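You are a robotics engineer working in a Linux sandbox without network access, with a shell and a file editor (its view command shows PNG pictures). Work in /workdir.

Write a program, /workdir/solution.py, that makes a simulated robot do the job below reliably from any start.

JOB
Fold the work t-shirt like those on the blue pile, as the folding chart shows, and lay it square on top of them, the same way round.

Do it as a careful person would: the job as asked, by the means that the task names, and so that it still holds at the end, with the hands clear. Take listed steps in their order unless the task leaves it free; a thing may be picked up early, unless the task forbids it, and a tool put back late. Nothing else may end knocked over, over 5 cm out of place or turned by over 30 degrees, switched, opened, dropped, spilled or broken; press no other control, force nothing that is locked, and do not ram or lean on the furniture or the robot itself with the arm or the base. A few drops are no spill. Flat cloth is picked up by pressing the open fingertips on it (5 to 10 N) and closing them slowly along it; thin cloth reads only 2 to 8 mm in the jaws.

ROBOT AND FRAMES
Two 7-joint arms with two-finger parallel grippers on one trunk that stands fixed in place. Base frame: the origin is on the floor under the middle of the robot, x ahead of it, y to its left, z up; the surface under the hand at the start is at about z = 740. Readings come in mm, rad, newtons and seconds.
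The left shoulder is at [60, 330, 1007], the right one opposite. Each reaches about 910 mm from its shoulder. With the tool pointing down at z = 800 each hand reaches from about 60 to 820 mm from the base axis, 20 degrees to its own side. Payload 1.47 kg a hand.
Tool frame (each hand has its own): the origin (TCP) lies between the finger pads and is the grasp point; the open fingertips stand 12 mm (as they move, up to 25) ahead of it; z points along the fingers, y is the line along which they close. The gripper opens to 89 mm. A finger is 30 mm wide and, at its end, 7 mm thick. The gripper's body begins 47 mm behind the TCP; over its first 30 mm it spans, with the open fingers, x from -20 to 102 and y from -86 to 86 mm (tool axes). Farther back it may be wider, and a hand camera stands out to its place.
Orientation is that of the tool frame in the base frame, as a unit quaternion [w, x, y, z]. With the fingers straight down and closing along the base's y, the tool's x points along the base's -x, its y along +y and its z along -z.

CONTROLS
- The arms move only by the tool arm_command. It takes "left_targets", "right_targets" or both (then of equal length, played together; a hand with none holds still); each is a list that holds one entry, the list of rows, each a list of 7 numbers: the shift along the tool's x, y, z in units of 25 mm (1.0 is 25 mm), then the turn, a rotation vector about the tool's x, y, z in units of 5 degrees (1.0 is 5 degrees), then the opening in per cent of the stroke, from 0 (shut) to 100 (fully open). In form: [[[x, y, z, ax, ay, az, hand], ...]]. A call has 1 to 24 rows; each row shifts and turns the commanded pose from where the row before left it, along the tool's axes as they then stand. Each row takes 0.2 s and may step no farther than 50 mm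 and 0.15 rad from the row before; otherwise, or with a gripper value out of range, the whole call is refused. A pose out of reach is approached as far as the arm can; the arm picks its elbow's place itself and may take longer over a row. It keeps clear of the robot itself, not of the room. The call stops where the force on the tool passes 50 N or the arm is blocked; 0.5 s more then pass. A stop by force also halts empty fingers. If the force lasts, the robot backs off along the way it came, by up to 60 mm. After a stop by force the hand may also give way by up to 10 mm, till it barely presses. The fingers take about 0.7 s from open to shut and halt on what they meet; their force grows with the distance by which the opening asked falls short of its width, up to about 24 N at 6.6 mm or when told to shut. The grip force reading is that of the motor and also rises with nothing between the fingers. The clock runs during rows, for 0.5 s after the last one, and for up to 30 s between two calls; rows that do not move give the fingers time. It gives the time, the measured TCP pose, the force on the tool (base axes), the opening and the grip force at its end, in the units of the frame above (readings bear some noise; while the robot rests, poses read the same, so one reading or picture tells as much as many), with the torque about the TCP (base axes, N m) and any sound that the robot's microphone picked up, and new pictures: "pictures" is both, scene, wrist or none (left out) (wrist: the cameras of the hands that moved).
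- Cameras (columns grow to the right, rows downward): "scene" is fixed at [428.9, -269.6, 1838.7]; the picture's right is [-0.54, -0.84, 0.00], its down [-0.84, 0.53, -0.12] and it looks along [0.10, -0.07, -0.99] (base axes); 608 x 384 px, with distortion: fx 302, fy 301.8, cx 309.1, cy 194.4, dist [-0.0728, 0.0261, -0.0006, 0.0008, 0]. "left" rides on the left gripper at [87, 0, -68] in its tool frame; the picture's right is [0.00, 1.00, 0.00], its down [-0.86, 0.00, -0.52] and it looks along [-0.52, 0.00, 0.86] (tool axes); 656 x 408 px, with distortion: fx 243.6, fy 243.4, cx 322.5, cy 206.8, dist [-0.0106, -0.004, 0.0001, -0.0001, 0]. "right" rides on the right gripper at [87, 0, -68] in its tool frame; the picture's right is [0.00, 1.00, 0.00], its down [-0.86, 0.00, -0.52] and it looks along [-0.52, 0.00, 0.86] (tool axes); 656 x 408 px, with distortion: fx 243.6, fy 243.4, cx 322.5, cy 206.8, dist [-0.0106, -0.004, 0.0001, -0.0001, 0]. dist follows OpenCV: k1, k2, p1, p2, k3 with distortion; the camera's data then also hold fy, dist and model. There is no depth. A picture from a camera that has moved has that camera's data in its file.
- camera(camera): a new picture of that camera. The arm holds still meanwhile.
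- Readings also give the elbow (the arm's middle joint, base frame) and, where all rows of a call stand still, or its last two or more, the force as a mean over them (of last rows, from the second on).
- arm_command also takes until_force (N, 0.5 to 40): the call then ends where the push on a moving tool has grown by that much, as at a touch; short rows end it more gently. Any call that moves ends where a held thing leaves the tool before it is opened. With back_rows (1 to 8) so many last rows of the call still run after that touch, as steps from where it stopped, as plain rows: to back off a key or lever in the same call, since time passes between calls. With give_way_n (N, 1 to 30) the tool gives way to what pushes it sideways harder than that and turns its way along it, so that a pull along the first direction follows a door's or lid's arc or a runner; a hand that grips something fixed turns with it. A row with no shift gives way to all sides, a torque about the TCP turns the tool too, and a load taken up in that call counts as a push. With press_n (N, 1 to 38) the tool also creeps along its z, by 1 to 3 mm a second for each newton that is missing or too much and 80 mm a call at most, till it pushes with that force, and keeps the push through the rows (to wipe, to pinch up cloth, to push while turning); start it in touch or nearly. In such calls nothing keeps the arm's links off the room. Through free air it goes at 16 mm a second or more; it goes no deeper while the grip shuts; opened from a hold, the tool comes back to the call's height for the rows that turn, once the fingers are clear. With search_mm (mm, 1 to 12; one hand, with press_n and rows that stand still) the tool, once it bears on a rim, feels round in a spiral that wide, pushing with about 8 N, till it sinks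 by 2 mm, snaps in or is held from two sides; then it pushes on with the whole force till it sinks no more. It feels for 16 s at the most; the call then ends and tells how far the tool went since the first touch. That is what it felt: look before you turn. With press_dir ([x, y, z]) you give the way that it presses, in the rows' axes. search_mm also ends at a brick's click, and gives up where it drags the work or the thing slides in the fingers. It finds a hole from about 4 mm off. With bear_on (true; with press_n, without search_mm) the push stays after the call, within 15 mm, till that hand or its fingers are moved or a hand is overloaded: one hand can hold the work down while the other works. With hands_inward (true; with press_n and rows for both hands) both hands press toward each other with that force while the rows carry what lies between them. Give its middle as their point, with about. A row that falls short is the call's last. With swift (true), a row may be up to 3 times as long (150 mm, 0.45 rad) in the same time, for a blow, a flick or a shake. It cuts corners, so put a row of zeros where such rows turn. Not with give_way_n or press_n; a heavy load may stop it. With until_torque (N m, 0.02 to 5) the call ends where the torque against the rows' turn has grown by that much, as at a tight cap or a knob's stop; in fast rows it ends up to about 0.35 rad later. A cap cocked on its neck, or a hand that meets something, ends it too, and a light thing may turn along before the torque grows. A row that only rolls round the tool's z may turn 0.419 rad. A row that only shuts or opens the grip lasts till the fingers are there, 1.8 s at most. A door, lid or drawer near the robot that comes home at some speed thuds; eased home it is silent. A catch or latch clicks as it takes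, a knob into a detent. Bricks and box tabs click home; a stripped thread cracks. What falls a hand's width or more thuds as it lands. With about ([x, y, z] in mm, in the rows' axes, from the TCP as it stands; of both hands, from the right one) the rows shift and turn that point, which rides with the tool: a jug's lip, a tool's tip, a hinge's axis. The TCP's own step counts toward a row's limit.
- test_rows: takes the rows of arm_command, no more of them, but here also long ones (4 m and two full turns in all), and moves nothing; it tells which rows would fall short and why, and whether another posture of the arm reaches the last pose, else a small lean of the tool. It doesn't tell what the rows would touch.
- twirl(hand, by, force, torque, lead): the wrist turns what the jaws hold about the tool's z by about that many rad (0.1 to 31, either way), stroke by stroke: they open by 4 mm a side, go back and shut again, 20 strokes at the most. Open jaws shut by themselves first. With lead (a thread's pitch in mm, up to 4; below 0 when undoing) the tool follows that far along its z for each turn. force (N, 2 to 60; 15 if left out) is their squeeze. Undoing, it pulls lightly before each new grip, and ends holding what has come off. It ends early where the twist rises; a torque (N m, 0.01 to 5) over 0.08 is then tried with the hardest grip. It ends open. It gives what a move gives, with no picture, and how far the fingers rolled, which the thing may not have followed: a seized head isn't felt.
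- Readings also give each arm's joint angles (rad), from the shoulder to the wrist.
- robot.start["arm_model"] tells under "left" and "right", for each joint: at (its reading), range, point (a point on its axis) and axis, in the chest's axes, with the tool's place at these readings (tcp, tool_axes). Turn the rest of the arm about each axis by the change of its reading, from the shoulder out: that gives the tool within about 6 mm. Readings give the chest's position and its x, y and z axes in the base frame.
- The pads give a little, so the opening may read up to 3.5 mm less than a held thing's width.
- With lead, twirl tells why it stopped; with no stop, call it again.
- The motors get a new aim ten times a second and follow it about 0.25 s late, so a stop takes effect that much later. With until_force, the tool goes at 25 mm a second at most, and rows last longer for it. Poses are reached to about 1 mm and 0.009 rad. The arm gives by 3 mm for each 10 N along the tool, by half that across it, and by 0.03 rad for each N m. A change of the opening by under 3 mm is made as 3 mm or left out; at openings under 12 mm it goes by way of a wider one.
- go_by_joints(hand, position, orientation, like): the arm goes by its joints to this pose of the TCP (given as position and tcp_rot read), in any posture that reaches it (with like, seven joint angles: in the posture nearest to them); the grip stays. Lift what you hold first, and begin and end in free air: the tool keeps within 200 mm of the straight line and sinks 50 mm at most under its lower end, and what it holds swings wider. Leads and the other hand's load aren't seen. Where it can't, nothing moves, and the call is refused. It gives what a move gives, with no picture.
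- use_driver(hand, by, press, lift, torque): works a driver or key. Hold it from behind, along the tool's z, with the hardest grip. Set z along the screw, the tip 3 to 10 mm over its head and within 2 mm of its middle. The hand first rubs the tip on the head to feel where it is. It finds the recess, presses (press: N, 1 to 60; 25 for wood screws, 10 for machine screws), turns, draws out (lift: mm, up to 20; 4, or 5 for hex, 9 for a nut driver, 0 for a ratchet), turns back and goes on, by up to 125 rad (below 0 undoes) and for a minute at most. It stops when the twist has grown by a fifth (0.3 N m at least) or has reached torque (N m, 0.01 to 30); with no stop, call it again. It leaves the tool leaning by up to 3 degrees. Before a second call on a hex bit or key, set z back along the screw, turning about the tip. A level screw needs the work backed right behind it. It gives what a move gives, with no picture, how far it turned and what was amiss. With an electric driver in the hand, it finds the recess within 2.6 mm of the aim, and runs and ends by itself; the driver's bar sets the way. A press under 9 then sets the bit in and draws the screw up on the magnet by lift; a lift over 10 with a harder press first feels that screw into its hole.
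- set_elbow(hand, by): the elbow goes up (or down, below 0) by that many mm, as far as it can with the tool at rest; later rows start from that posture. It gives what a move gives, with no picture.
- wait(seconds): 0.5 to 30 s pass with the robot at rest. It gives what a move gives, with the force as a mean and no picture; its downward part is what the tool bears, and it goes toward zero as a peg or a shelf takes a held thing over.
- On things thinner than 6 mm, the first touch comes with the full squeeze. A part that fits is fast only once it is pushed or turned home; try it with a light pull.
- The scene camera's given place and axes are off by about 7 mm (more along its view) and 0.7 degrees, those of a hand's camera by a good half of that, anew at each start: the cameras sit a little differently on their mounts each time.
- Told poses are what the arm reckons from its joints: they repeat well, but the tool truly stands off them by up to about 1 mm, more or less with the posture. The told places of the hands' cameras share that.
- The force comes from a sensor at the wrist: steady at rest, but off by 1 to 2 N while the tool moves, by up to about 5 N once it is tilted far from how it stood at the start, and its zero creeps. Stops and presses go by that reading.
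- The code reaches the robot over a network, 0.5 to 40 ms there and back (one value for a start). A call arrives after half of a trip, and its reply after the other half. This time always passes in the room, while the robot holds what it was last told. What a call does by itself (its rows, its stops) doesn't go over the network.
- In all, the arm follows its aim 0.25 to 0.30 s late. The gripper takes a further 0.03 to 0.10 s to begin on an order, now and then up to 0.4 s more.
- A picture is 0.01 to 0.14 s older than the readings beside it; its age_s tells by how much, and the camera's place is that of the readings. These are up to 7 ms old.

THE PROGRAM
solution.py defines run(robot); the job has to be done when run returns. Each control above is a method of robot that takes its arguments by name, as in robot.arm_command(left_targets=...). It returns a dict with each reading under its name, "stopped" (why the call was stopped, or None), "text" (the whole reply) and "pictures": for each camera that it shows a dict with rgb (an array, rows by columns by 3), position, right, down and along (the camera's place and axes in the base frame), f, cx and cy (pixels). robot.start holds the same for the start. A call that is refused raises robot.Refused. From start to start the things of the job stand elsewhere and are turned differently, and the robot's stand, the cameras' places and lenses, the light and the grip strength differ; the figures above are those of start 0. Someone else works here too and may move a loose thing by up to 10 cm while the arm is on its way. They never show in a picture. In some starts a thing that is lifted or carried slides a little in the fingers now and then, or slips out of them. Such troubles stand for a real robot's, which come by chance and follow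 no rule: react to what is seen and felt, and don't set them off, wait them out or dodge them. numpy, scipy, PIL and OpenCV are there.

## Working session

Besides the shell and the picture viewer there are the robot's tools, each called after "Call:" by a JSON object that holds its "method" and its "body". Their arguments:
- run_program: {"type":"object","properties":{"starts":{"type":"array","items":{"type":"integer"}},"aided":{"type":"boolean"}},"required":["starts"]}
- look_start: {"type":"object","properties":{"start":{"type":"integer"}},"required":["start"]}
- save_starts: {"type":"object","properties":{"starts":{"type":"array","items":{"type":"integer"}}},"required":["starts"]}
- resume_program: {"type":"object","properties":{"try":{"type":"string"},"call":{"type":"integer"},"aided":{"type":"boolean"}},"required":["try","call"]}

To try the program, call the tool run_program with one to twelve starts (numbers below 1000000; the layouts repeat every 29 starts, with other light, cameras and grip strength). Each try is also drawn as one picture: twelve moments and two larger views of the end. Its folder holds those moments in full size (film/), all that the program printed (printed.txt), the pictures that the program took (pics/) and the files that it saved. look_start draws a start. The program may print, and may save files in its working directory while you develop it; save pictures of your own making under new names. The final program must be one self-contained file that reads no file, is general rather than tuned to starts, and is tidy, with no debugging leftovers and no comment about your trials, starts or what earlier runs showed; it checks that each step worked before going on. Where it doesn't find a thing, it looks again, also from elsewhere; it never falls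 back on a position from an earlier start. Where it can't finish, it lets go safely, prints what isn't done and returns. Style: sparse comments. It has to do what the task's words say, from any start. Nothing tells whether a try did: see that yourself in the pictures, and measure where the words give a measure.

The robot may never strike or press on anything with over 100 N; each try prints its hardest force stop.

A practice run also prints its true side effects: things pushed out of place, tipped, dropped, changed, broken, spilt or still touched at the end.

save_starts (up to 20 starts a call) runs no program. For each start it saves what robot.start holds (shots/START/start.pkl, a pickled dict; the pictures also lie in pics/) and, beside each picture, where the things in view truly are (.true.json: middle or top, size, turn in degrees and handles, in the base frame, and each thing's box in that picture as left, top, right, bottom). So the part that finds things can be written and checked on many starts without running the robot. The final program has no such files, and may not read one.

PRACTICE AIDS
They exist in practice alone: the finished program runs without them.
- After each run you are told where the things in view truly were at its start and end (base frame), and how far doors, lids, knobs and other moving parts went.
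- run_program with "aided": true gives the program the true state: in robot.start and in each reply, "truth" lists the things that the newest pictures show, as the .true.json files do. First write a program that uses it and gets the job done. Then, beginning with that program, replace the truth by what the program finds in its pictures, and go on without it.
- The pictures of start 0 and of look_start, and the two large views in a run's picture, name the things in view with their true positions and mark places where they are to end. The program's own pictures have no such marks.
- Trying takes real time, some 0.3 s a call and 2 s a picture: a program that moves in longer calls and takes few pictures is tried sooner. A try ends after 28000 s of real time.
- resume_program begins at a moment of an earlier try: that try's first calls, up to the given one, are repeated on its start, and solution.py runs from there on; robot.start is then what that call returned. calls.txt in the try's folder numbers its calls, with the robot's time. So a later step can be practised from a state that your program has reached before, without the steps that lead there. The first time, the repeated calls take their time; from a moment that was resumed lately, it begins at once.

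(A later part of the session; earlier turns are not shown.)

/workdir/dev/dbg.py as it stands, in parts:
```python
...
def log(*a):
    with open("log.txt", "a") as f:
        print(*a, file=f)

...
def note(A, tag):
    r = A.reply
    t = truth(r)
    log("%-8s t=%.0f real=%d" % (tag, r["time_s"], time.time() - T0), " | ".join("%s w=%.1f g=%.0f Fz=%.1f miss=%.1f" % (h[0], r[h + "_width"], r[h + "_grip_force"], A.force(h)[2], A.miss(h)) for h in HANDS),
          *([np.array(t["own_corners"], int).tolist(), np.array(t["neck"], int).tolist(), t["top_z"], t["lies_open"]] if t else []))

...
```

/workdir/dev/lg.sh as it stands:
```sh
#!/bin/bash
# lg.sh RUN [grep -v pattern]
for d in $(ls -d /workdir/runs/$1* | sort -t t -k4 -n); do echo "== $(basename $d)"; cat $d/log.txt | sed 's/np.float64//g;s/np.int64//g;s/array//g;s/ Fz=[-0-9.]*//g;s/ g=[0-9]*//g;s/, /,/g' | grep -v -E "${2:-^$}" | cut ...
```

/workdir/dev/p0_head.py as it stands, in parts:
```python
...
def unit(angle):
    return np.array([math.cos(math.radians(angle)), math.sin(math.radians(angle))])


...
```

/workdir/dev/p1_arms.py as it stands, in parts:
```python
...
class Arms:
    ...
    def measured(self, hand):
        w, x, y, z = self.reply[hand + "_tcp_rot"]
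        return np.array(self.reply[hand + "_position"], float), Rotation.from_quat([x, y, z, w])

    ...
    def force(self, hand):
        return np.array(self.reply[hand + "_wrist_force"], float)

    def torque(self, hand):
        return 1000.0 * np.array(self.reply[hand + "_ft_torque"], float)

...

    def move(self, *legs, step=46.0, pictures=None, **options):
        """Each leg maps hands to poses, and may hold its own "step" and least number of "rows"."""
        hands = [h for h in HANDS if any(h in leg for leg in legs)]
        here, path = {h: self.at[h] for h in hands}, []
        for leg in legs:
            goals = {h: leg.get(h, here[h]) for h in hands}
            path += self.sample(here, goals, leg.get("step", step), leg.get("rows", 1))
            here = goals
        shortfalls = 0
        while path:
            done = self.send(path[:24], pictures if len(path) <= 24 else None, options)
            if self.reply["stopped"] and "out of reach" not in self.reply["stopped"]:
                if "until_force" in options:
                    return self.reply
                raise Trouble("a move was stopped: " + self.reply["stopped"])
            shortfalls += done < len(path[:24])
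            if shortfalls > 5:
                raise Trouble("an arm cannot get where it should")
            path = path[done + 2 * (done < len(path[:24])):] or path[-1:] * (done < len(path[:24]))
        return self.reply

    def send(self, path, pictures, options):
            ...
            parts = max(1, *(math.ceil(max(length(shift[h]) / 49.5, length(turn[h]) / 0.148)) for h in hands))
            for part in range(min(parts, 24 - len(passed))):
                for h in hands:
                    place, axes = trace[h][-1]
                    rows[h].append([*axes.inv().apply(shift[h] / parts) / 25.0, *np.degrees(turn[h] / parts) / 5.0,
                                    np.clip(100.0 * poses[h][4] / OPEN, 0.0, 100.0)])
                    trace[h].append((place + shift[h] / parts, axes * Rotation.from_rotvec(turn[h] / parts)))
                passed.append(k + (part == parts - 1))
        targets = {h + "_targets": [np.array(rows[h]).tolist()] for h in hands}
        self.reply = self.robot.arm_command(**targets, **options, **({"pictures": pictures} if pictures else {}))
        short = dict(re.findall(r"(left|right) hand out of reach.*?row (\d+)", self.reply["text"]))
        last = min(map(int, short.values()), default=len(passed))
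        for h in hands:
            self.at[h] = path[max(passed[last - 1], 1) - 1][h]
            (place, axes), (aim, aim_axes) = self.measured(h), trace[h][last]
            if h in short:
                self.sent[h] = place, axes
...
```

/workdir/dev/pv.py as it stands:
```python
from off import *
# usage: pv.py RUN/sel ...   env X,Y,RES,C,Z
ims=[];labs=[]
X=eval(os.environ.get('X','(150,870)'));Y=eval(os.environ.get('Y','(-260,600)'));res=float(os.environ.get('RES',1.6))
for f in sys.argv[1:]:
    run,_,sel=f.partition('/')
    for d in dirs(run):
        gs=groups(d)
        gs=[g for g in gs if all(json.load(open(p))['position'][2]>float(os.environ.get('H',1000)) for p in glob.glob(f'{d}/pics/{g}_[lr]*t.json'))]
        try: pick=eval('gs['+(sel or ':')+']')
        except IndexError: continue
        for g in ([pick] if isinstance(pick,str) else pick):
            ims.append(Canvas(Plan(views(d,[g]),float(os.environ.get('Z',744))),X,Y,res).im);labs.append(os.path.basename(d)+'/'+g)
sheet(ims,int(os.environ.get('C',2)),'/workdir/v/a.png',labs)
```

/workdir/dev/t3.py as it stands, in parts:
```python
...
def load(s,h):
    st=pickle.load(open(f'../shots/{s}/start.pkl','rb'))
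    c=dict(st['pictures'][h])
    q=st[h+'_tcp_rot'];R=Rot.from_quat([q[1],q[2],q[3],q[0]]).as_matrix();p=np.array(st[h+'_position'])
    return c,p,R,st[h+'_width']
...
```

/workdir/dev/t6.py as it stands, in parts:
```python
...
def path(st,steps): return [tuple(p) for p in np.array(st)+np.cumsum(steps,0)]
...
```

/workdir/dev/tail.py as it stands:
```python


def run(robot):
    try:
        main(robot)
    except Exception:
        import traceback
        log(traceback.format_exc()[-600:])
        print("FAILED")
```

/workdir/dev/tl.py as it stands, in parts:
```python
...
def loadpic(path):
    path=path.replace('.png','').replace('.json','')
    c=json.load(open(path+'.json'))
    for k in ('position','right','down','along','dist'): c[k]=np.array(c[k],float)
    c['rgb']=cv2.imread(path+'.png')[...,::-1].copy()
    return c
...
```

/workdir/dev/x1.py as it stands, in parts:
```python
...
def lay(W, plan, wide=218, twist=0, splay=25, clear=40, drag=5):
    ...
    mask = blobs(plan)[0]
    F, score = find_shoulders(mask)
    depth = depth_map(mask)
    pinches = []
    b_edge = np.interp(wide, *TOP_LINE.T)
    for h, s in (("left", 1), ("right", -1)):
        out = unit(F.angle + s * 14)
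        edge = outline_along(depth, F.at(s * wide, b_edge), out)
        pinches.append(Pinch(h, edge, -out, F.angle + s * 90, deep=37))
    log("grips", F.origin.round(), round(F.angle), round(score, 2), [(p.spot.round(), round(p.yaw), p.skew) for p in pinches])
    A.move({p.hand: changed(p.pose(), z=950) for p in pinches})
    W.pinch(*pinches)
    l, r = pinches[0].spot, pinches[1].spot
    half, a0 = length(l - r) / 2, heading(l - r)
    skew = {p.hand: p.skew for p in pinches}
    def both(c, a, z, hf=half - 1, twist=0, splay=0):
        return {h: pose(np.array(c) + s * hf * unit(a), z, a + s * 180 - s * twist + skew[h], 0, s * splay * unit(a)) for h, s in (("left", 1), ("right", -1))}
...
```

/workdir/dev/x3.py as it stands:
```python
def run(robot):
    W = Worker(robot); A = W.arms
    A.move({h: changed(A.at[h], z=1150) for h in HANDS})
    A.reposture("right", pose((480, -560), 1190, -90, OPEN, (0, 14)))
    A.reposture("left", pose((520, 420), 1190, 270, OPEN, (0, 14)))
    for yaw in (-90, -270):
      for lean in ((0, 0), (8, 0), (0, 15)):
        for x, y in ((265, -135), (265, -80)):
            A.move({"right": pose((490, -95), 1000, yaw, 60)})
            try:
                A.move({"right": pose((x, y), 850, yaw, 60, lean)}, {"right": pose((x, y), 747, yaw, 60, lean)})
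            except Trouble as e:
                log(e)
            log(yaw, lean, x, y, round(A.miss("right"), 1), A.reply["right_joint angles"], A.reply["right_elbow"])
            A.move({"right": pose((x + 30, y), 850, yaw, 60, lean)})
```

Call:
{"method": "run_program", "body": {"starts": [0,22,7,3,10,4], "aided": true}}

```text
start 0: the program ran to its end; ended at 15 s after 5 calls; force stops 0; side effects: none; picture: runs/024_start0/film.png
truly, at the start (base frame, mm): work t-shirt middle [579.0, -48.0, 751.0], its own corners (two of the hem, then the upper outer ends) [[728.0, -12.0, 766.0], [469.0, 47.0, 790.0], [733.0, -321.0, 741.0], [420.0, 236.0, 741.0]], the middle of its top edge [742.0, 61.0, 742.0], 47% lying open; folded work t-shirt middle [526.0, -617.0, 789.0], turned -86.0 degrees; folded work t-shirt middle [541.0, -610.0, 769.0], turned -85.0 degrees; folded work t-shirt middle [535.0, -609.0, 749.0], turned -88.0 degrees
truly, at the end (base frame, mm): work t-shirt middle [579.0, -48.0, 751.0], its own corners (two of the hem, then the upper outer ends) [[728.0, -12.0, 766.0], [469.0, 47.0, 790.0], [733.0, -321.0, 741.0], [420.0, 236.0, 741.0]], the middle of its top edge [742.0, 61.0, 742.0], 47% lying open
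FAILED

start 22: the program ran to its end; ended at 14 s after 5 calls; force stops 0; side effects: none; picture: runs/024_start22/film.png
truly, at the start (base frame, mm): work t-shirt middle [447.0, -110.0, 751.0], its own corners (two of the hem, then the upper outer ends) [[600.0, -95.0, 766.0], [351.0, -1.0, 790.0], [562.0, -402.0, 741.0], [329.0, 193.0, 741.0]], the middle of its top edge [624.0, -25.0, 742.0], 47% lying open
truly, at the end (base frame, mm): work t-shirt middle [447.0, -110.0, 751.0], its own corners (two of the hem, then the upper outer ends) [[600.0, -95.0, 766.0], [351.0, -1.0, 790.0], [562.0, -402.0, 741.0], [329.0, 193.0, 741.0]], the middle of its top edge [624.0, -25.0, 742.0], 47% lying open
FAILED

start 7: the program ran to its end; ended at 14 s after 5 calls; force stops 0; side effects: none; picture: runs/024_start7/film.png
truly, at the start (base frame, mm): work t-shirt middle [440.0, 14.0, 751.0], its own corners (two of the hem, then the upper outer ends) [[594.0, 18.0, 766.0], [352.0, 128.0, 790.0], [537.0, -285.0, 741.0], [342.0, 323.0, 741.0]], the middle of its top edge [623.0, 87.0, 742.0], 47% lying open; folded work t-shirt middle [469.0, -556.0, 789.0], turned -85.0 degrees; folded work t-shirt middle [484.0, -548.0, 769.0], turned -84.0 degrees; folded work t-shirt middle [478.0, -546.0, 749.0], turned -87.0 degrees
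truly, at the end (base frame, mm): work t-shirt middle [440.0, 14.0, 751.0], its own corners (two of the hem, then the upper outer ends) [[594.0, 18.0, 766.0], [352.0, 128.0, 790.0], [537.0, -285.0, 741.0], [342.0, 323.0, 741.0]], the middle of its top edge [623.0, 87.0, 742.0], 47% lying open
FAILED

start 3: the program ran to its end; ended at 14 s after 5 calls; force stops 0; side effects: none; picture: runs/024_start3/film.png
truly, at the start (base frame, mm): work t-shirt middle [570.0, -8.0, 751.0], its own corners (two of the hem, then the upper outer ends) [[717.0, 35.0, 766.0], [455.0, 81.0, 790.0], [738.0, -273.0, 741.0], [397.0, 267.0, 741.0]], the middle of its top edge [728.0, 109.0, 742.0], 47% lying open
truly, at the end (base frame, mm): work t-shirt middle [570.0, -8.0, 751.0], its own corners (two of the hem, then the upper outer ends) [[717.0, 35.0, 766.0], [455.0, 81.0, 790.0], [738.0, -273.0, 741.0], [397.0, 267.0, 741.0]], the middle of its top edge [728.0, 109.0, 742.0], 47% lying open
FAILED

start 10: the program ran to its end; ended at 14 s after 5 calls; force stops 0; side effects: none; picture: runs/024_start10/film.png
truly, at the start (base frame, mm): work t-shirt middle [418.0, 57.0, 751.0], its own corners (two of the hem, then the upper outer ends) [[569.0, 84.0, 766.0], [313.0, 158.0, 790.0], [557.0, -224.0, 741.0], [275.0, 349.0, 741.0]], the middle of its top edge [587.0, 157.0, 742.0], 47% lying open; folded work t-shirt middle [414.0, -558.0, 789.0], turned -92.0 degrees; folded work t-shirt middle [431.0, -559.0, 769.0], turned -90.0 degrees; folding chart middle [761.0, -555.0, 875.0], turned -92.0 degrees; folded work t-shirt middle [425.0, -556.0, 749.0], turned -93.0 degrees
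truly, at the end (base frame, mm): work t-shirt middle [418.0, 57.0, 751.0], its own corners (two of the hem, then the upper outer ends) [[569.0, 84.0, 766.0], [313.0, 158.0, 790.0], [557.0, -224.0, 741.0], [275.0, 349.0, 741.0]], the middle of its top edge [587.0, 157.0, 742.0], 47% lying open
FAILED

start 4: the program ran to its end; ended at 15 s after 5 calls; force stops 0; side effects: none; picture: runs/024_start4/film.png
truly, at the start (base frame, mm): work t-shirt middle [469.0, 15.0, 751.0], its own corners (two of the hem, then the upper outer ends) [[619.0, 46.0, 766.0], [362.0, 113.0, 790.0], [615.0, -263.0, 741.0], [319.0, 303.0, 741.0]], the middle of its top edge [636.0, 118.0, 742.0], 47% lying open
truly, at the end (base frame, mm): work t-shirt middle [469.0, 15.0, 751.0], its own corners (two of the hem, then the upper outer ends) [[619.0, 46.0, 766.0], [362.0, 113.0, 790.0], [615.0, -263.0, 741.0], [319.0, 303.0, 741.0]], the middle of its top edge [636.0, 118.0, 742.0], 47% lying open
FAILED
```

```bash
cd /workdir/dev; ./lg.sh 024 "push|^look|^laid"; C=4 RES=2.4 Y="(-220,600)" python3 pv.py 024/2:
```

```text
== 024_start0
0 {'wide': 235,'splay': 30}
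olution.py",line 600,in lay
    pinches.append(Pinch(h,edge,-out,F.angle + s * 90,deep=37))
                   ~~~~~^^^^^^^^^^^^^^^^^^^^^^^^^^^^^^^^^^^^^^^^^^
  File "solution.py",line 459,in __init__
    ways,asides = unit(heading(inward) + skew).T,tilt[:,None] * unit(heading(inward) + skew + 90).T
                   ~~~~^^^^^^^^^^^^^^^^^^^^^^^^
  File "solution.py",line 26,in unit
    return np.([math.cos(math.radians(angle)),math.sin(math.radians(angle))])
                              ~~~~~~~~~~~~^^^^^^^
TypeError: only length-1 s can be converted to Python scalars

== 024_start10
10 {'wide': 218}
olution.py",line 600,in lay
    pinches.append(Pinch(h,edge,-out,F.angle + s * 90,deep=37))
                   ~~~~~^^^^^^^^^^^^^^^^^^^^^^^^^^^^^^^^^^^^^^^^^^
  File "solution.py",line 459,in __init__
    ways,asides = unit(heading(inward) + skew).T,tilt[:,None] * unit(heading(inward) + skew + 90).T
                   ~~~~^^^^^^^^^^^^^^^^^^^^^^^^
  File "solution.py",line 26,in unit
    return np.([math.cos(math.radians(angle)),math.sin(math.radians(angle))])
                              ~~~~~~~~~~~~^^^^^^^
TypeError: only length-1 s can be converted to Python scalars

== 024_start22
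22 {'wide': 235,'splay': 30}
olution.py",line 600,in lay
    pinches.append(Pinch(h,edge,-out,F.angle + s * 90,deep=37))
                   ~~~~~^^^^^^^^^^^^^^^^^^^^^^^^^^^^^^^^^^^^^^^^^^
  File "solution.py",line 459,in __init__
    ways,asides = unit(heading(inward) + skew).T,tilt[:,None] * unit(heading(inward) + skew + 90).T
                   ~~~~^^^^^^^^^^^^^^^^^^^^^^^^
  File "solution.py",line 26,in unit
    return np.([math.cos(math.radians(angle)),math.sin(math.radians(angle))])
                              ~~~~~~~~~~~~^^^^^^^
TypeError: only length-1 s can be converted to Python scalars

== 024_start3
3 {'wide': 218}
olution.py",line 600,in lay
    pinches.append(Pinch(h,edge,-out,F.angle + s * 90,deep=37))
                   ~~~~~^^^^^^^^^^^^^^^^^^^^^^^^^^^^^^^^^^^^^^^^^^
  File "solution.py",line 459,in __init__
    ways,asides = unit(heading(inward) + skew).T,tilt[:,None] * unit(heading(inward) + skew + 90).T
                   ~~~~^^^^^^^^^^^^^^^^^^^^^^^^
  File "solution.py",line 26,in unit
    return np.([math.cos(math.radians(angle)),math.sin(math.radians(angle))])
                              ~~~~~~~~~~~~^^^^^^^
TypeError: only length-1 s can be converted to Python scalars

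== 024_start4
4 {'wide': 200}
olution.py",line 600,in lay
    pinches.append(Pinch(h,edge,-out,F.angle + s * 90,deep=37))
                   ~~~~~^^^^^^^^^^^^^^^^^^^^^^^^^^^^^^^^^^^^^^^^^^
  File "solution.py",line 459,in __init__
    ways,asides = unit(heading(inward) + skew).T,tilt[:,None] * unit(heading(inward) + skew + 90).T
                   ~~~~^^^^^^^^^^^^^^^^^^^^^^^^
  File "solution.py",line 26,in unit
    return np.([math.cos(math.radians(angle)),math.sin(math.radians(angle))])
                              ~~~~~~~~~~~~^^^^^^^
TypeError: only length-1 s can be converted to Python scalars

== 024_start7
7 {'wide': 235,'splay': 30,'twist': -15}
olution.py",line 600,in lay
    pinches.append(Pinch(h,edge,-out,F.angle + s * 90,deep=37))
                   ~~~~~^^^^^^^^^^^^^^^^^^^^^^^^^^^^^^^^^^^^^^^^^^
  File "solution.py",line 459,in __init__
    ways,asides = unit(heading(inward) + skew).T,tilt[:,None] * unit(heading(inward) + skew + 90).T
                   ~~~~^^^^^^^^^^^^^^^^^^^^^^^^
  File "solution.py",line 26,in unit
    return np.([math.cos(math.radians(angle)),math.sin(math.radians(angle))])
                              ~~~~~~~~~~~~^^^^^^^
TypeError: only length-1 s can be converted to Python scalars
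```

View /workdir/v/a.png

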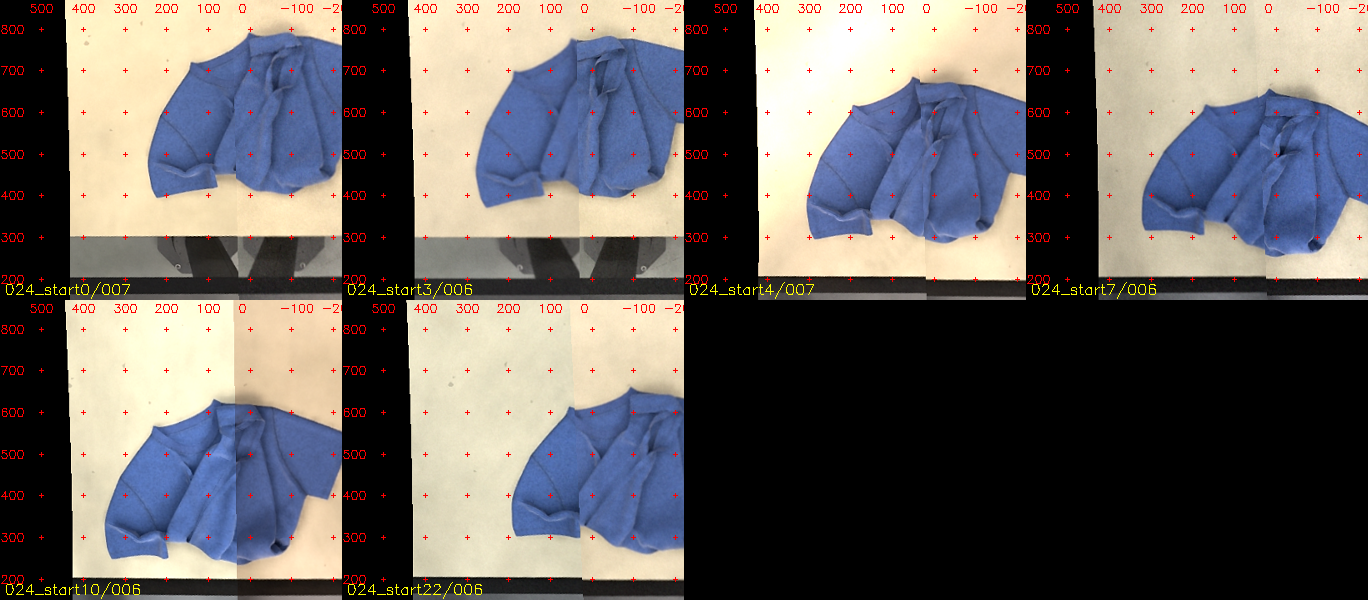

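```bash
cd /workdir/dev && sed -i 's/    return np.array(\[math.cos(math.radians(angle)), math.sin(math.radians(angle))\])/    return np.stack([np.cos(np.radians(angle)), np.sin(np.radians(angle))], -1)/' p0_head.py && sed -i 's/unit(heading(inward) + skew).T/unit(heading(inward) + skew)/; s/unit(heading(inward) + skew + 90).T/unit(heading(inward) + skew + 90)/' p4_hands.py && cat > mock.py <<'E'
"""mock.py RUN [first group]: dry run of ../solution.py with perfect arms and the pictures of a recorded run."""
import sys,os,glob,runpy,pickle,json
import numpy as np
from scipy.spatial.transform import Rotation as R
from tl import loadpic
d=glob.glob(f'/workdir/runs/{sys.argv[1]}*')[0]; n=int(d.split('start')[-1])
gs=sorted({os.path.basename(p)[:3] for p in glob.glob(d+'/pics/*_left.png') if os.path.exists(p.replace('_left','_right'))})
if len(sys.argv)>2: gs=eval(sys.argv[2])
class Robot:
    class Refused(Exception): pass
    def __init__(s):
        s.start=pickle.load(open(f'/workdir/shots/{n%29}/start.pkl','rb')); s.k=0; s.t=0
        s.p={h:np.array(s.start[h+'_position']) for h in('left','right')}
        s.r={h:R.from_quat(np.roll(s.start[h+'_tcp_rot'],-1)) for h in s.p}; s.g={h:89 for h in s.p}
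        s.start=s.reply('wrist')
    def reply(s,pic=None):
        o={'stopped':None,'text':'time_s','time_s':s.t,'pictures':{}}
        for h in s.p:
            tip=s.p[h]+24*s.r[h].apply([0,0,1])
            o.update({h+'_position':s.p[h].tolist(),h+'_tcp_rot':np.roll(s.r[h].as_quat(),1).tolist(),h+'_width':max(s.g[h],4),h+'_grip_force':0,
              h+'_wrist_force':[0,0,7.0*(tip[2]<748)],h+'_ft_torque':[0,0,0],h+'_joint angles':[0]*7,h+'_elbow':[0,0,0]})
        if pic:
            g=gs[min(s.k,len(gs)-1)]; s.k+=1
            o['pictures']={h:loadpic(f'{d}/pics/{g}_{h}') for h in s.p}
        return o
    def arm_command(s,pictures=None,**k):
        for h in s.p:
            for row in k.get(h+'_targets',[[]])[0]:
                assert np.linalg.norm(row[:3])<=2.0*(3 if k.get('swift') else 1) and np.linalg.norm(np.radians(np.array(row[3:6])*5))<=0.15*(3 if k.get('swift') else 1),row
                s.p[h]=s.p[h]+s.r[h].apply(np.array(row[:3])*25); s.r[h]=s.r[h]*R.from_rotvec(np.array(row[3:6])*5,degrees=True); s.g[h]=row[6]*.89
            assert len(k.get(h+'_targets',[[]])[0])<=24
        json.dumps(k)
        s.t+=0.5+0.2*max(len(k.get(h+'_targets',[[]])[0]) for h in s.p)
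        return s.reply(pictures)
    def go_by_joints(s,hand,position,orientation,like):
        s.p[hand]=np.array(position); s.r[hand]=R.from_quat(np.roll(orientation,-1)); return s.reply()
    def wait(s,seconds): return s.reply()
os.makedirs('/tmp/mock',exist_ok=True); os.chdir('/tmp/mock')
if os.path.exists('log.txt'): os.remove('log.txt')
r=Robot(); runpy.run_path('/workdir/solution.py')['run'](r)
print('mock time %.0f'%r.t)
if os.path.exists('log.txt'): os.system("sed 's/np.float64//g;s/np.int64//g;s/array//g' log.txt | grep -v -E 'push|miss=' | cut -c1-170 | tail -%s"%os.environ.get('N',12))
E
./mk.sh p0_head.py p1_arms.py p2_eyes.py p3_find.py p4_hands.py dbg.py x1.py tail.py; ls ../runs/024_start0/pics | grep left.png; python3 mock.py 024_start0; python3 mock.py 024_start3
```

```text
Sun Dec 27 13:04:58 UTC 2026
000_left.png
006_left.png
007_left.png
0 {'wide': 235, 'splay': 30}
grips [758.  71.] 27 0.71 [(([524., 205.]), 311, (0)), (([ 733., -197.]), -237, (20))]
lay 505 -149.5736160162395 434.1763839837605 1358.75 226.29289197868647
mock time 54
3 {'wide': 218}
grips [741. 118.] 30 0.69 [(([524., 235.]), 314, (0)), (([ 737., -128.]), -289, (-35))]
lay 505 -171.0207926029462 422.07920739705384 1368.1 210.44119902514183
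mock time 57
```

Call:
{"method": "run_program", "body": {"starts": [0,22,7,3,10,4], "aided": true}}

```text
start 0: the program ran to its end; ended at 71 s after 22 calls; force stops 0; side effects: none; picture: runs/025_start0/film.png
truly, at the start (base frame, mm): work t-shirt middle [579.0, -48.0, 751.0], its own corners (two of the hem, then the upper outer ends) [[728.0, -12.0, 766.0], [469.0, 47.0, 790.0], [733.0, -321.0, 741.0], [420.0, 236.0, 741.0]], the middle of its top edge [742.0, 61.0, 742.0], 47% lying open; folded work t-shirt middle [526.0, -617.0, 789.0], turned -86.0 degrees; folded work t-shirt middle [541.0, -610.0, 769.0], turned -85.0 degrees; folded work t-shirt middle [535.0, -609.0, 749.0], turned -88.0 degrees
truly, at the end (base frame, mm): work t-shirt middle [471.0, 220.0, 736.0], its own corners (two of the hem, then the upper outer ends) [[670.0, -111.0, 742.0], [308.0, -125.0, 666.0], [330.0, 347.0, 768.0], [777.0, 367.0, 741.0]], the middle of its top edge [459.0, 435.0, 768.0], 77% lying open

start 22: the program ran to its end; ended at 70 s after 20 calls; force stops 0; side effects: none; picture: runs/025_start22/film.png
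truly, at the start (base frame, mm): work t-shirt middle [447.0, -110.0, 751.0], its own corners (two of the hem, then the upper outer ends) [[600.0, -95.0, 766.0], [351.0, -1.0, 790.0], [562.0, -402.0, 741.0], [329.0, 193.0, 741.0]], the middle of its top edge [624.0, -25.0, 742.0], 47% lying open
truly, at the end (base frame, mm): work t-shirt middle [472.0, 199.0, 745.0], its own corners (two of the hem, then the upper outer ends) [[697.0, -130.0, 741.0], [234.0, -161.0, 742.0], [344.0, 354.0, 749.0], [738.0, 362.0, 741.0]], the middle of its top edge [464.0, 495.0, 736.0], 88% lying open

start 7: the program ran to its end; ended at 69 s after 21 calls; force stops 0; side effects: none; picture: runs/025_start7/film.png
truly, at the start (base frame, mm): work t-shirt middle [440.0, 14.0, 751.0], its own corners (two of the hem, then the upper outer ends) [[594.0, 18.0, 766.0], [352.0, 128.0, 790.0], [537.0, -285.0, 741.0], [342.0, 323.0, 741.0]], the middle of its top edge [623.0, 87.0, 742.0], 47% lying open; folded work t-shirt middle [469.0, -556.0, 789.0], turned -85.0 degrees; folded work t-shirt middle [484.0, -548.0, 769.0], turned -84.0 degrees; folded work t-shirt middle [478.0, -546.0, 749.0], turned -87.0 degrees
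truly, at the end (base frame, mm): work t-shirt middle [471.0, 196.0, 744.0], its own corners (two of the hem, then the upper outer ends) [[693.0, -123.0, 742.0], [242.0, -161.0, 742.0], [343.0, 346.0, 756.0], [775.0, 345.0, 741.0]], the middle of its top edge [461.0, 496.0, 742.0], 90% lying open

start 3: the program ran to its end; ended at 73 s after 22 calls; force stops 0; side effects: none; picture: runs/025_start3/film.png
truly, at the start (base frame, mm): work t-shirt middle [570.0, -8.0, 751.0], its own corners (two of the hem, then the upper outer ends) [[717.0, 35.0, 766.0], [455.0, 81.0, 790.0], [738.0, -273.0, 741.0], [397.0, 267.0, 741.0]], the middle of its top edge [728.0, 109.0, 742.0], 47% lying open
truly, at the end (base frame, mm): work t-shirt middle [504.0, 188.0, 735.0], its own corners (two of the hem, then the upper outer ends) [[724.0, -155.0, 742.0], [300.0, -157.0, 737.0], [278.0, 358.0, 594.0], [725.0, 331.0, 746.0]], the middle of its top edge [497.0, 482.0, 742.0], 87% lying open

start 10: the program ran to its end; ended at 66 s after 20 calls; force stops 0; side effects: none; picture: runs/025_start10/film.png
truly, at the start (base frame, mm): work t-shirt middle [418.0, 57.0, 751.0], its own corners (two of the hem, then the upper outer ends) [[569.0, 84.0, 766.0], [313.0, 158.0, 790.0], [557.0, -224.0, 741.0], [275.0, 349.0, 741.0]], the middle of its top edge [587.0, 157.0, 742.0], 47% lying open; folded work t-shirt middle [414.0, -558.0, 789.0], turned -92.0 degrees; folded work t-shirt middle [431.0, -559.0, 769.0], turned -90.0 degrees; folding chart middle [761.0, -555.0, 875.0], turned -92.0 degrees; folded work t-shirt middle [425.0, -556.0, 749.0], turned -93.0 degrees
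truly, at the end (base frame, mm): work t-shirt middle [473.0, 177.0, 746.0], its own corners (two of the hem, then the upper outer ends) [[691.0, -155.0, 742.0], [263.0, -172.0, 750.0], [337.0, 296.0, 751.0], [756.0, 319.0, 741.0]], the middle of its top edge [462.0, 474.0, 742.0], 87% lying open

start 4: the program ran to its end; ended at 54 s after 18 calls; force stops 0; side effects: none; picture: runs/025_start4/film.png
truly, at the start (base frame, mm): work t-shirt middle [469.0, 15.0, 751.0], its own corners (two of the hem, then the upper outer ends) [[619.0, 46.0, 766.0], [362.0, 113.0, 790.0], [615.0, -263.0, 741.0], [319.0, 303.0, 741.0]], the middle of its top edge [636.0, 118.0, 742.0], 47% lying open
truly, at the end (base frame, mm): work t-shirt middle [471.0, 156.0, 747.0], its own corners (two of the hem, then the upper outer ends) [[683.0, -168.0, 742.0], [245.0, -189.0, 742.0], [379.0, 283.0, 749.0], [713.0, 288.0, 741.0]], the middle of its top edge [459.0, 448.0, 742.0], 82% lying open
```

```bash
cd /workdir/dev; ./lg.sh 025 "push|^look|^laid|^grips"; C=4 RES=2.4 Y="(-220,600)" python3 pv.py 025/3:
```

```text
== 025_start0
0 {'wide': 235,'splay': 30}
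shut     t=29 real=65 l w=3.5 miss=7.7 | r w=4.0 miss=6.0 [[728,-24,769],[469,47,791],[735,-319,742],[425,238,741]] [728,42,743] 797.0 0.44
lay 505 -149.56997624488906 434.18002375511094 1358.75 226.29549222713874
hang     t=43 real=183 l w=3.5 miss=2.3 | r w=4.0 miss=0.6 [[661,-106,771],[249,-155,779],[304,-212,1273],[734,-95,1274]] [475,-202,1335] 1376.0 0.12
== 025_start10
10 {'wide': 218}
shut     t=24 real=42 l w=3.7 miss=6.0 | r w=3.7 miss=6.4 [[568,81,766],[313,158,790],[559,-222,742],[277,349,742]] [577,150,742] 796.0 0.44
lay 490 -190.5774788677445 402.5225211322555 1368.1 210.01881886058862
hang     t=39 real=169 l w=3.7 miss=3.1 | r w=3.7 miss=0.9 [[687,-148,775],[272,-234,773],[360,-194,1272],[689,-153,1260]] [471,-220,1383] 1418.0 0.1
== 025_start22
22 {'wide': 235,'splay': 30}
shut     t=26 real=54 l w=3.1 miss=6.1 | r w=3.8 miss=6.0 [[599,-98,766],[351,-1,790],[566,-399,745],[333,193,741]] [615,-30,743] 796.0 0.44
lay 490 -169.74237691431586 414.00762308568414 1358.75 226.41645067444034
hang     t=39 real=175 l w=3.1 miss=0.4 | r w=3.8 miss=0.6 [[701,-132,777],[253,-192,775],[335,-212,1292],[725,-110,1292]] [469,-213,1318] 1375.0 0.11
== 025_start3
3 {'wide': 218}
shut     t=28 real=53 l w=3.2 miss=7.3 | r w=4.0 miss=8.0 [[717,35,766],[455,81,790],[739,-265,741],[397,267,741]] [723,108,742] 796.0 0.45
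lay 505 -171.0207926029462 422.07920739705384 1368.1 210.44119902514186
hang     t=43 real=177 l w=3.2 miss=0.5 | r w=3.6 miss=1.5 [[736,-153,773],[288,-155,778],[366,-189,1289],[730,-118,1266]] [497,-210,1349] 1397.0 0.11
== 025_start4
4 {'wide': 200}
shut     t=28 real=60 l w=4.4 miss=8.0 | r w=3.7 miss=7.2 [[618,41,769],[362,113,790],[616,-262,743],[320,303,741]] [621,109,753] 797.0 0.44
lay 490 -212.0275800712327 390.9724199287673 1378.0 191.95747639378328
hang     t=42 real=197 l w=4.1 miss=2.1 | r w=3.7 miss=0.7 [[689,-179,774],[285,-260,773],[366,-244,1255],[738,-176,1258]] [475,-207,1404] 1426.0 0.09
== 025_start7
7 {'wide': 235,'splay': 30,'twist': -15}
shut     t=27 real=47 l w=3.1 miss=6.5 | r w=3.5 miss=6.7 [[593,15,766],[352,129,790],[541,-284,743],[346,324,741]] [612,81,742] 796.0 0.44
lay 490 -169.65524640405334 414.09475359594666 1358.75 226.48277566201597
hang     t=41 real=171 l w=3.1 miss=1.1 | r w=3.5 miss=0.9 [[696,-133,771],[254,-179,768],[289,-217,1269],[749,-102,1287]] [465,-215,1362] 1404.0 0.11
```

View /workdir/v/a.png

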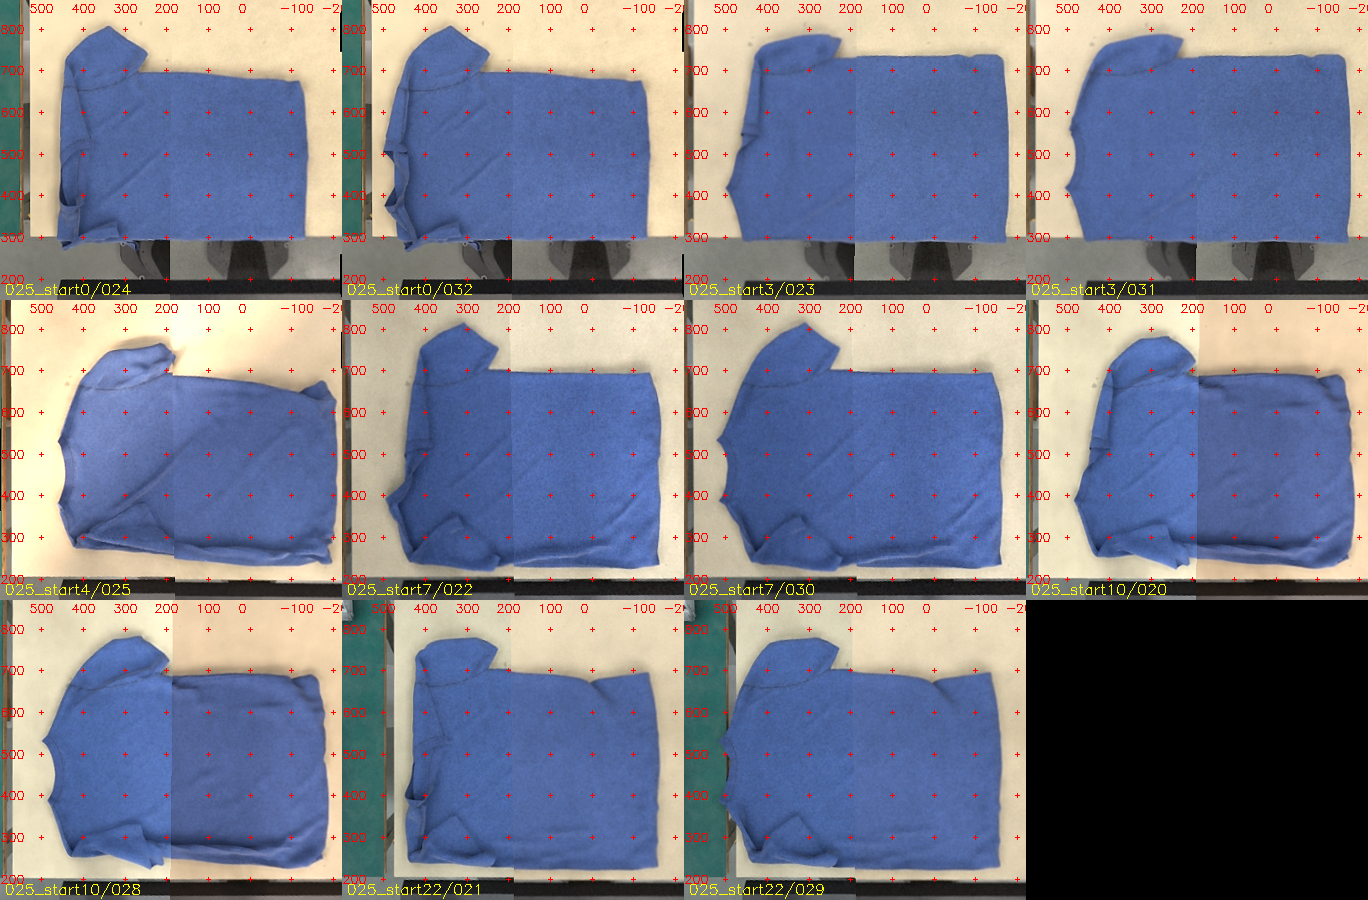

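```bash
cd /workdir/dev && sed -i 's/Pinch(h, edge, -out, F.angle + s \* 90, deep=37)/Pinch(h, edge, -out, F.angle + 90, deep=37)/' x1.py && python3 - <<'E'
import re
s=open('x1.py').read()
s=re.sub(r"    opt = \{.*\n","    opt = {0: dict(wide=235, splay=30, twist=-15), 22: dict(wide=235, splay=30), 7: dict(wide=235, splay=30, twist=-15), 3: dict(wide=218, splay=30, twist=-15), 10: dict(wide=218, splay=30, twist=-15), 4: dict(wide=225, splay=38, twist=-25)}[n]\n",s)
open('x1.py','w').write(s)
E
./mk.sh p0_head.py p1_arms.py p2_eyes.py p3_find.py p4_hands.py dbg.py x1.py tail.py; python3 mock.py 024_start3
```

```text
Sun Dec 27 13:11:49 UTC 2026
3 {'wide': 218, 'splay': 30, 'twist': -15}
grips [741. 118.] 30 0.69 [(([524., 235.]), 314, (0)), (([ 737., -128.]), -109, (-35))]
lay 505 -171.0207926029462 422.07920739705384 1368.1 210.44119902514183
mock time 48
```

Call:
{"method": "run_program", "body": {"starts": [0,22,7,3,10,4], "aided": true}}

```text
start 0: the program ran to its end; ended at 65 s after 21 calls; force stops 0; side effects: none; picture: runs/026_start0/film.png
truly, at the start (base frame, mm): work t-shirt middle [579.0, -48.0, 751.0], its own corners (two of the hem, then the upper outer ends) [[728.0, -12.0, 766.0], [469.0, 47.0, 790.0], [733.0, -321.0, 741.0], [420.0, 236.0, 741.0]], the middle of its top edge [742.0, 61.0, 742.0], 47% lying open; folded work t-shirt middle [526.0, -617.0, 789.0], turned -86.0 degrees; folded work t-shirt middle [541.0, -610.0, 769.0], turned -85.0 degrees; folded work t-shirt middle [535.0, -609.0, 749.0], turned -88.0 degrees
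truly, at the end (base frame, mm): work t-shirt middle [515.0, 206.0, 741.0], its own corners (two of the hem, then the upper outer ends) [[734.0, -109.0, 743.0], [294.0, -107.0, 740.0], [286.0, 338.0, 626.0], [783.0, 365.0, 741.0]], the middle of its top edge [490.0, 461.0, 759.0], 84% lying open

start 22: the program ran to its end; ended at 58 s after 19 calls; force stops 0; side effects: none; picture: runs/026_start22/film.png
truly, at the start (base frame, mm): work t-shirt middle [447.0, -110.0, 751.0], its own corners (two of the hem, then the upper outer ends) [[600.0, -95.0, 766.0], [351.0, -1.0, 790.0], [562.0, -402.0, 741.0], [329.0, 193.0, 741.0]], the middle of its top edge [624.0, -25.0, 742.0], 47% lying open
truly, at the end (base frame, mm): work t-shirt middle [488.0, 197.0, 745.0], its own corners (two of the hem, then the upper outer ends) [[727.0, -124.0, 742.0], [265.0, -135.0, 741.0], [229.0, 365.0, 741.0], [735.0, 350.0, 741.0]], the middle of its top edge [474.0, 472.0, 748.0], 91% lying open

start 7: the program ran to its end; ended at 61 s after 20 calls; force stops 0; side effects: none; picture: runs/026_start7/film.png
truly, at the start (base frame, mm): work t-shirt middle [440.0, 14.0, 751.0], its own corners (two of the hem, then the upper outer ends) [[594.0, 18.0, 766.0], [352.0, 128.0, 790.0], [537.0, -285.0, 741.0], [342.0, 323.0, 741.0]], the middle of its top edge [623.0, 87.0, 742.0], 47% lying open; folded work t-shirt middle [469.0, -556.0, 789.0], turned -85.0 degrees; folded work t-shirt middle [484.0, -548.0, 769.0], turned -84.0 degrees; folded work t-shirt middle [478.0, -546.0, 749.0], turned -87.0 degrees
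truly, at the end (base frame, mm): work t-shirt middle [488.0, 193.0, 745.0], its own corners (two of the hem, then the upper outer ends) [[728.0, -130.0, 743.0], [274.0, -144.0, 741.0], [219.0, 355.0, 741.0], [771.0, 339.0, 741.0]], the middle of its top edge [484.0, 489.0, 742.0], 92% lying open

start 3: the program ran to its end; ended at 67 s after 21 calls; force stops 0; side effects: none; picture: runs/026_start3/film.png
truly, at the start (base frame, mm): work t-shirt middle [570.0, -8.0, 751.0], its own corners (two of the hem, then the upper outer ends) [[717.0, 35.0, 766.0], [455.0, 81.0, 790.0], [738.0, -273.0, 741.0], [397.0, 267.0, 741.0]], the middle of its top edge [728.0, 109.0, 742.0], 47% lying open
truly, at the end (base frame, mm): work t-shirt middle [502.0, 285.0, 744.0], its own corners (two of the hem, then the upper outer ends) [[665.0, 14.0, 755.0], [418.0, -17.0, 748.0], [268.0, 389.0, 629.0], [757.0, 359.0, 746.0]], the middle of its top edge [500.0, 544.0, 742.0], 68% lying open

start 10: the program ran to its end; ended at 60 s after 20 calls; force stops 0; side effects: none; picture: runs/026_start10/film.png
truly, at the start (base frame, mm): work t-shirt middle [418.0, 57.0, 751.0], its own corners (two of the hem, then the upper outer ends) [[569.0, 84.0, 766.0], [313.0, 158.0, 790.0], [557.0, -224.0, 741.0], [275.0, 349.0, 741.0]], the middle of its top edge [587.0, 157.0, 742.0], 47% lying open; folded work t-shirt middle [414.0, -558.0, 789.0], turned -92.0 degrees; folded work t-shirt middle [431.0, -559.0, 769.0], turned -90.0 degrees; folding chart middle [761.0, -555.0, 875.0], turned -92.0 degrees; folded work t-shirt middle [425.0, -556.0, 749.0], turned -93.0 degrees
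truly, at the end (base frame, mm): work t-shirt middle [497.0, 172.0, 746.0], its own corners (two of the hem, then the upper outer ends) [[735.0, -153.0, 742.0], [270.0, -163.0, 753.0], [225.0, 333.0, 741.0], [700.0, 323.0, 741.0]], the middle of its top edge [475.0, 455.0, 744.0], 87% lying open

start 4: the program ran to its end; ended at 65 s after 21 calls; force stops 0; side effects: none; picture: runs/026_start4/film.png
truly, at the start (base frame, mm): work t-shirt middle [469.0, 15.0, 751.0], its own corners (two of the hem, then the upper outer ends) [[619.0, 46.0, 766.0], [362.0, 113.0, 790.0], [615.0, -263.0, 741.0], [319.0, 303.0, 741.0]], the middle of its top edge [636.0, 118.0, 742.0], 47% lying open
truly, at the end (base frame, mm): work t-shirt middle [490.0, 182.0, 745.0], its own corners (two of the hem, then the upper outer ends) [[710.0, -145.0, 741.0], [263.0, -159.0, 743.0], [215.0, 363.0, 741.0], [705.0, 337.0, 742.0]], the middle of its top edge [479.0, 464.0, 742.0], 88% lying open
```

```bash
cd /workdir/dev; ./lg.sh 026 "push|^look|^laid|^grips|^lay|^shut"; C=4 RES=2.4 Y="(-220,600)" python3 pv.py 026/3:
```

```text
== 026_start0
0 {'wide': 235,'splay': 30,'twist': -15}
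hang     t=36 real=143 l w=3.5 miss=0.7 | r w=2.9 miss=1.1 [[732,-99,771],[293,-136,776],[271,-95,1249],[730,-99,1282]] [503,-196,1264] 1374.0 0.14
== 026_start10
10 {'wide': 218,'splay': 30,'twist': -15}
hang     t=32 real=132 l w=3.7 miss=0.9 | r w=3.9 miss=0.7 [[729,-151,774],[274,-174,770],[253,-140,1256],[702,-150,1258]] [497,-246,1304] 1384.0 0.13
== 026_start22
22 {'wide': 235,'splay': 30}
hang     t=30 real=124 l w=3.1 miss=0.1 | r w=3.8 miss=0.9 [[721,-132,780],[264,-156,772],[208,-121,1283],[743,-122,1287]] [489,-218,1262] 1376.0 0.14
== 026_start3
3 {'wide': 218,'splay': 30,'twist': -15}
hang     t=37 real=145 l w=2.8 miss=1.4 | r w=3.6 miss=1.5 [[732,-125,773],[275,-141,775],[224,-151,1278],[795,-171,1292]] [511,-237,1289] 1388.0 0.15
== 026_start4
4 {'wide': 225,'splay': 38,'twist': -25}
hang     t=36 real=148 l w=3.1 miss=1.0 | r w=3.7 miss=1.0 [[720,-146,768],[270,-168,771],[253,-117,1273],[718,-114,1270]] [497,-249,1296] 1378.0 0.14
  ! t=40.5 right hand out of reach,approached as far as the arm can: row 17 (row 17: the arm would meet the other arm; short by 5.0 mm and 0.0 rad)
== 026_start7
7 {'wide': 235,'splay': 30,'twist': -15}
hang     t=33 real=142 l w=2.7 miss=1.2 | r w=3.5 miss=0.8 [[727,-146,770],[268,-158,768],[246,-109,1278],[724,-119,1280]] [490,-222,1272] 1373.0 0.13
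```

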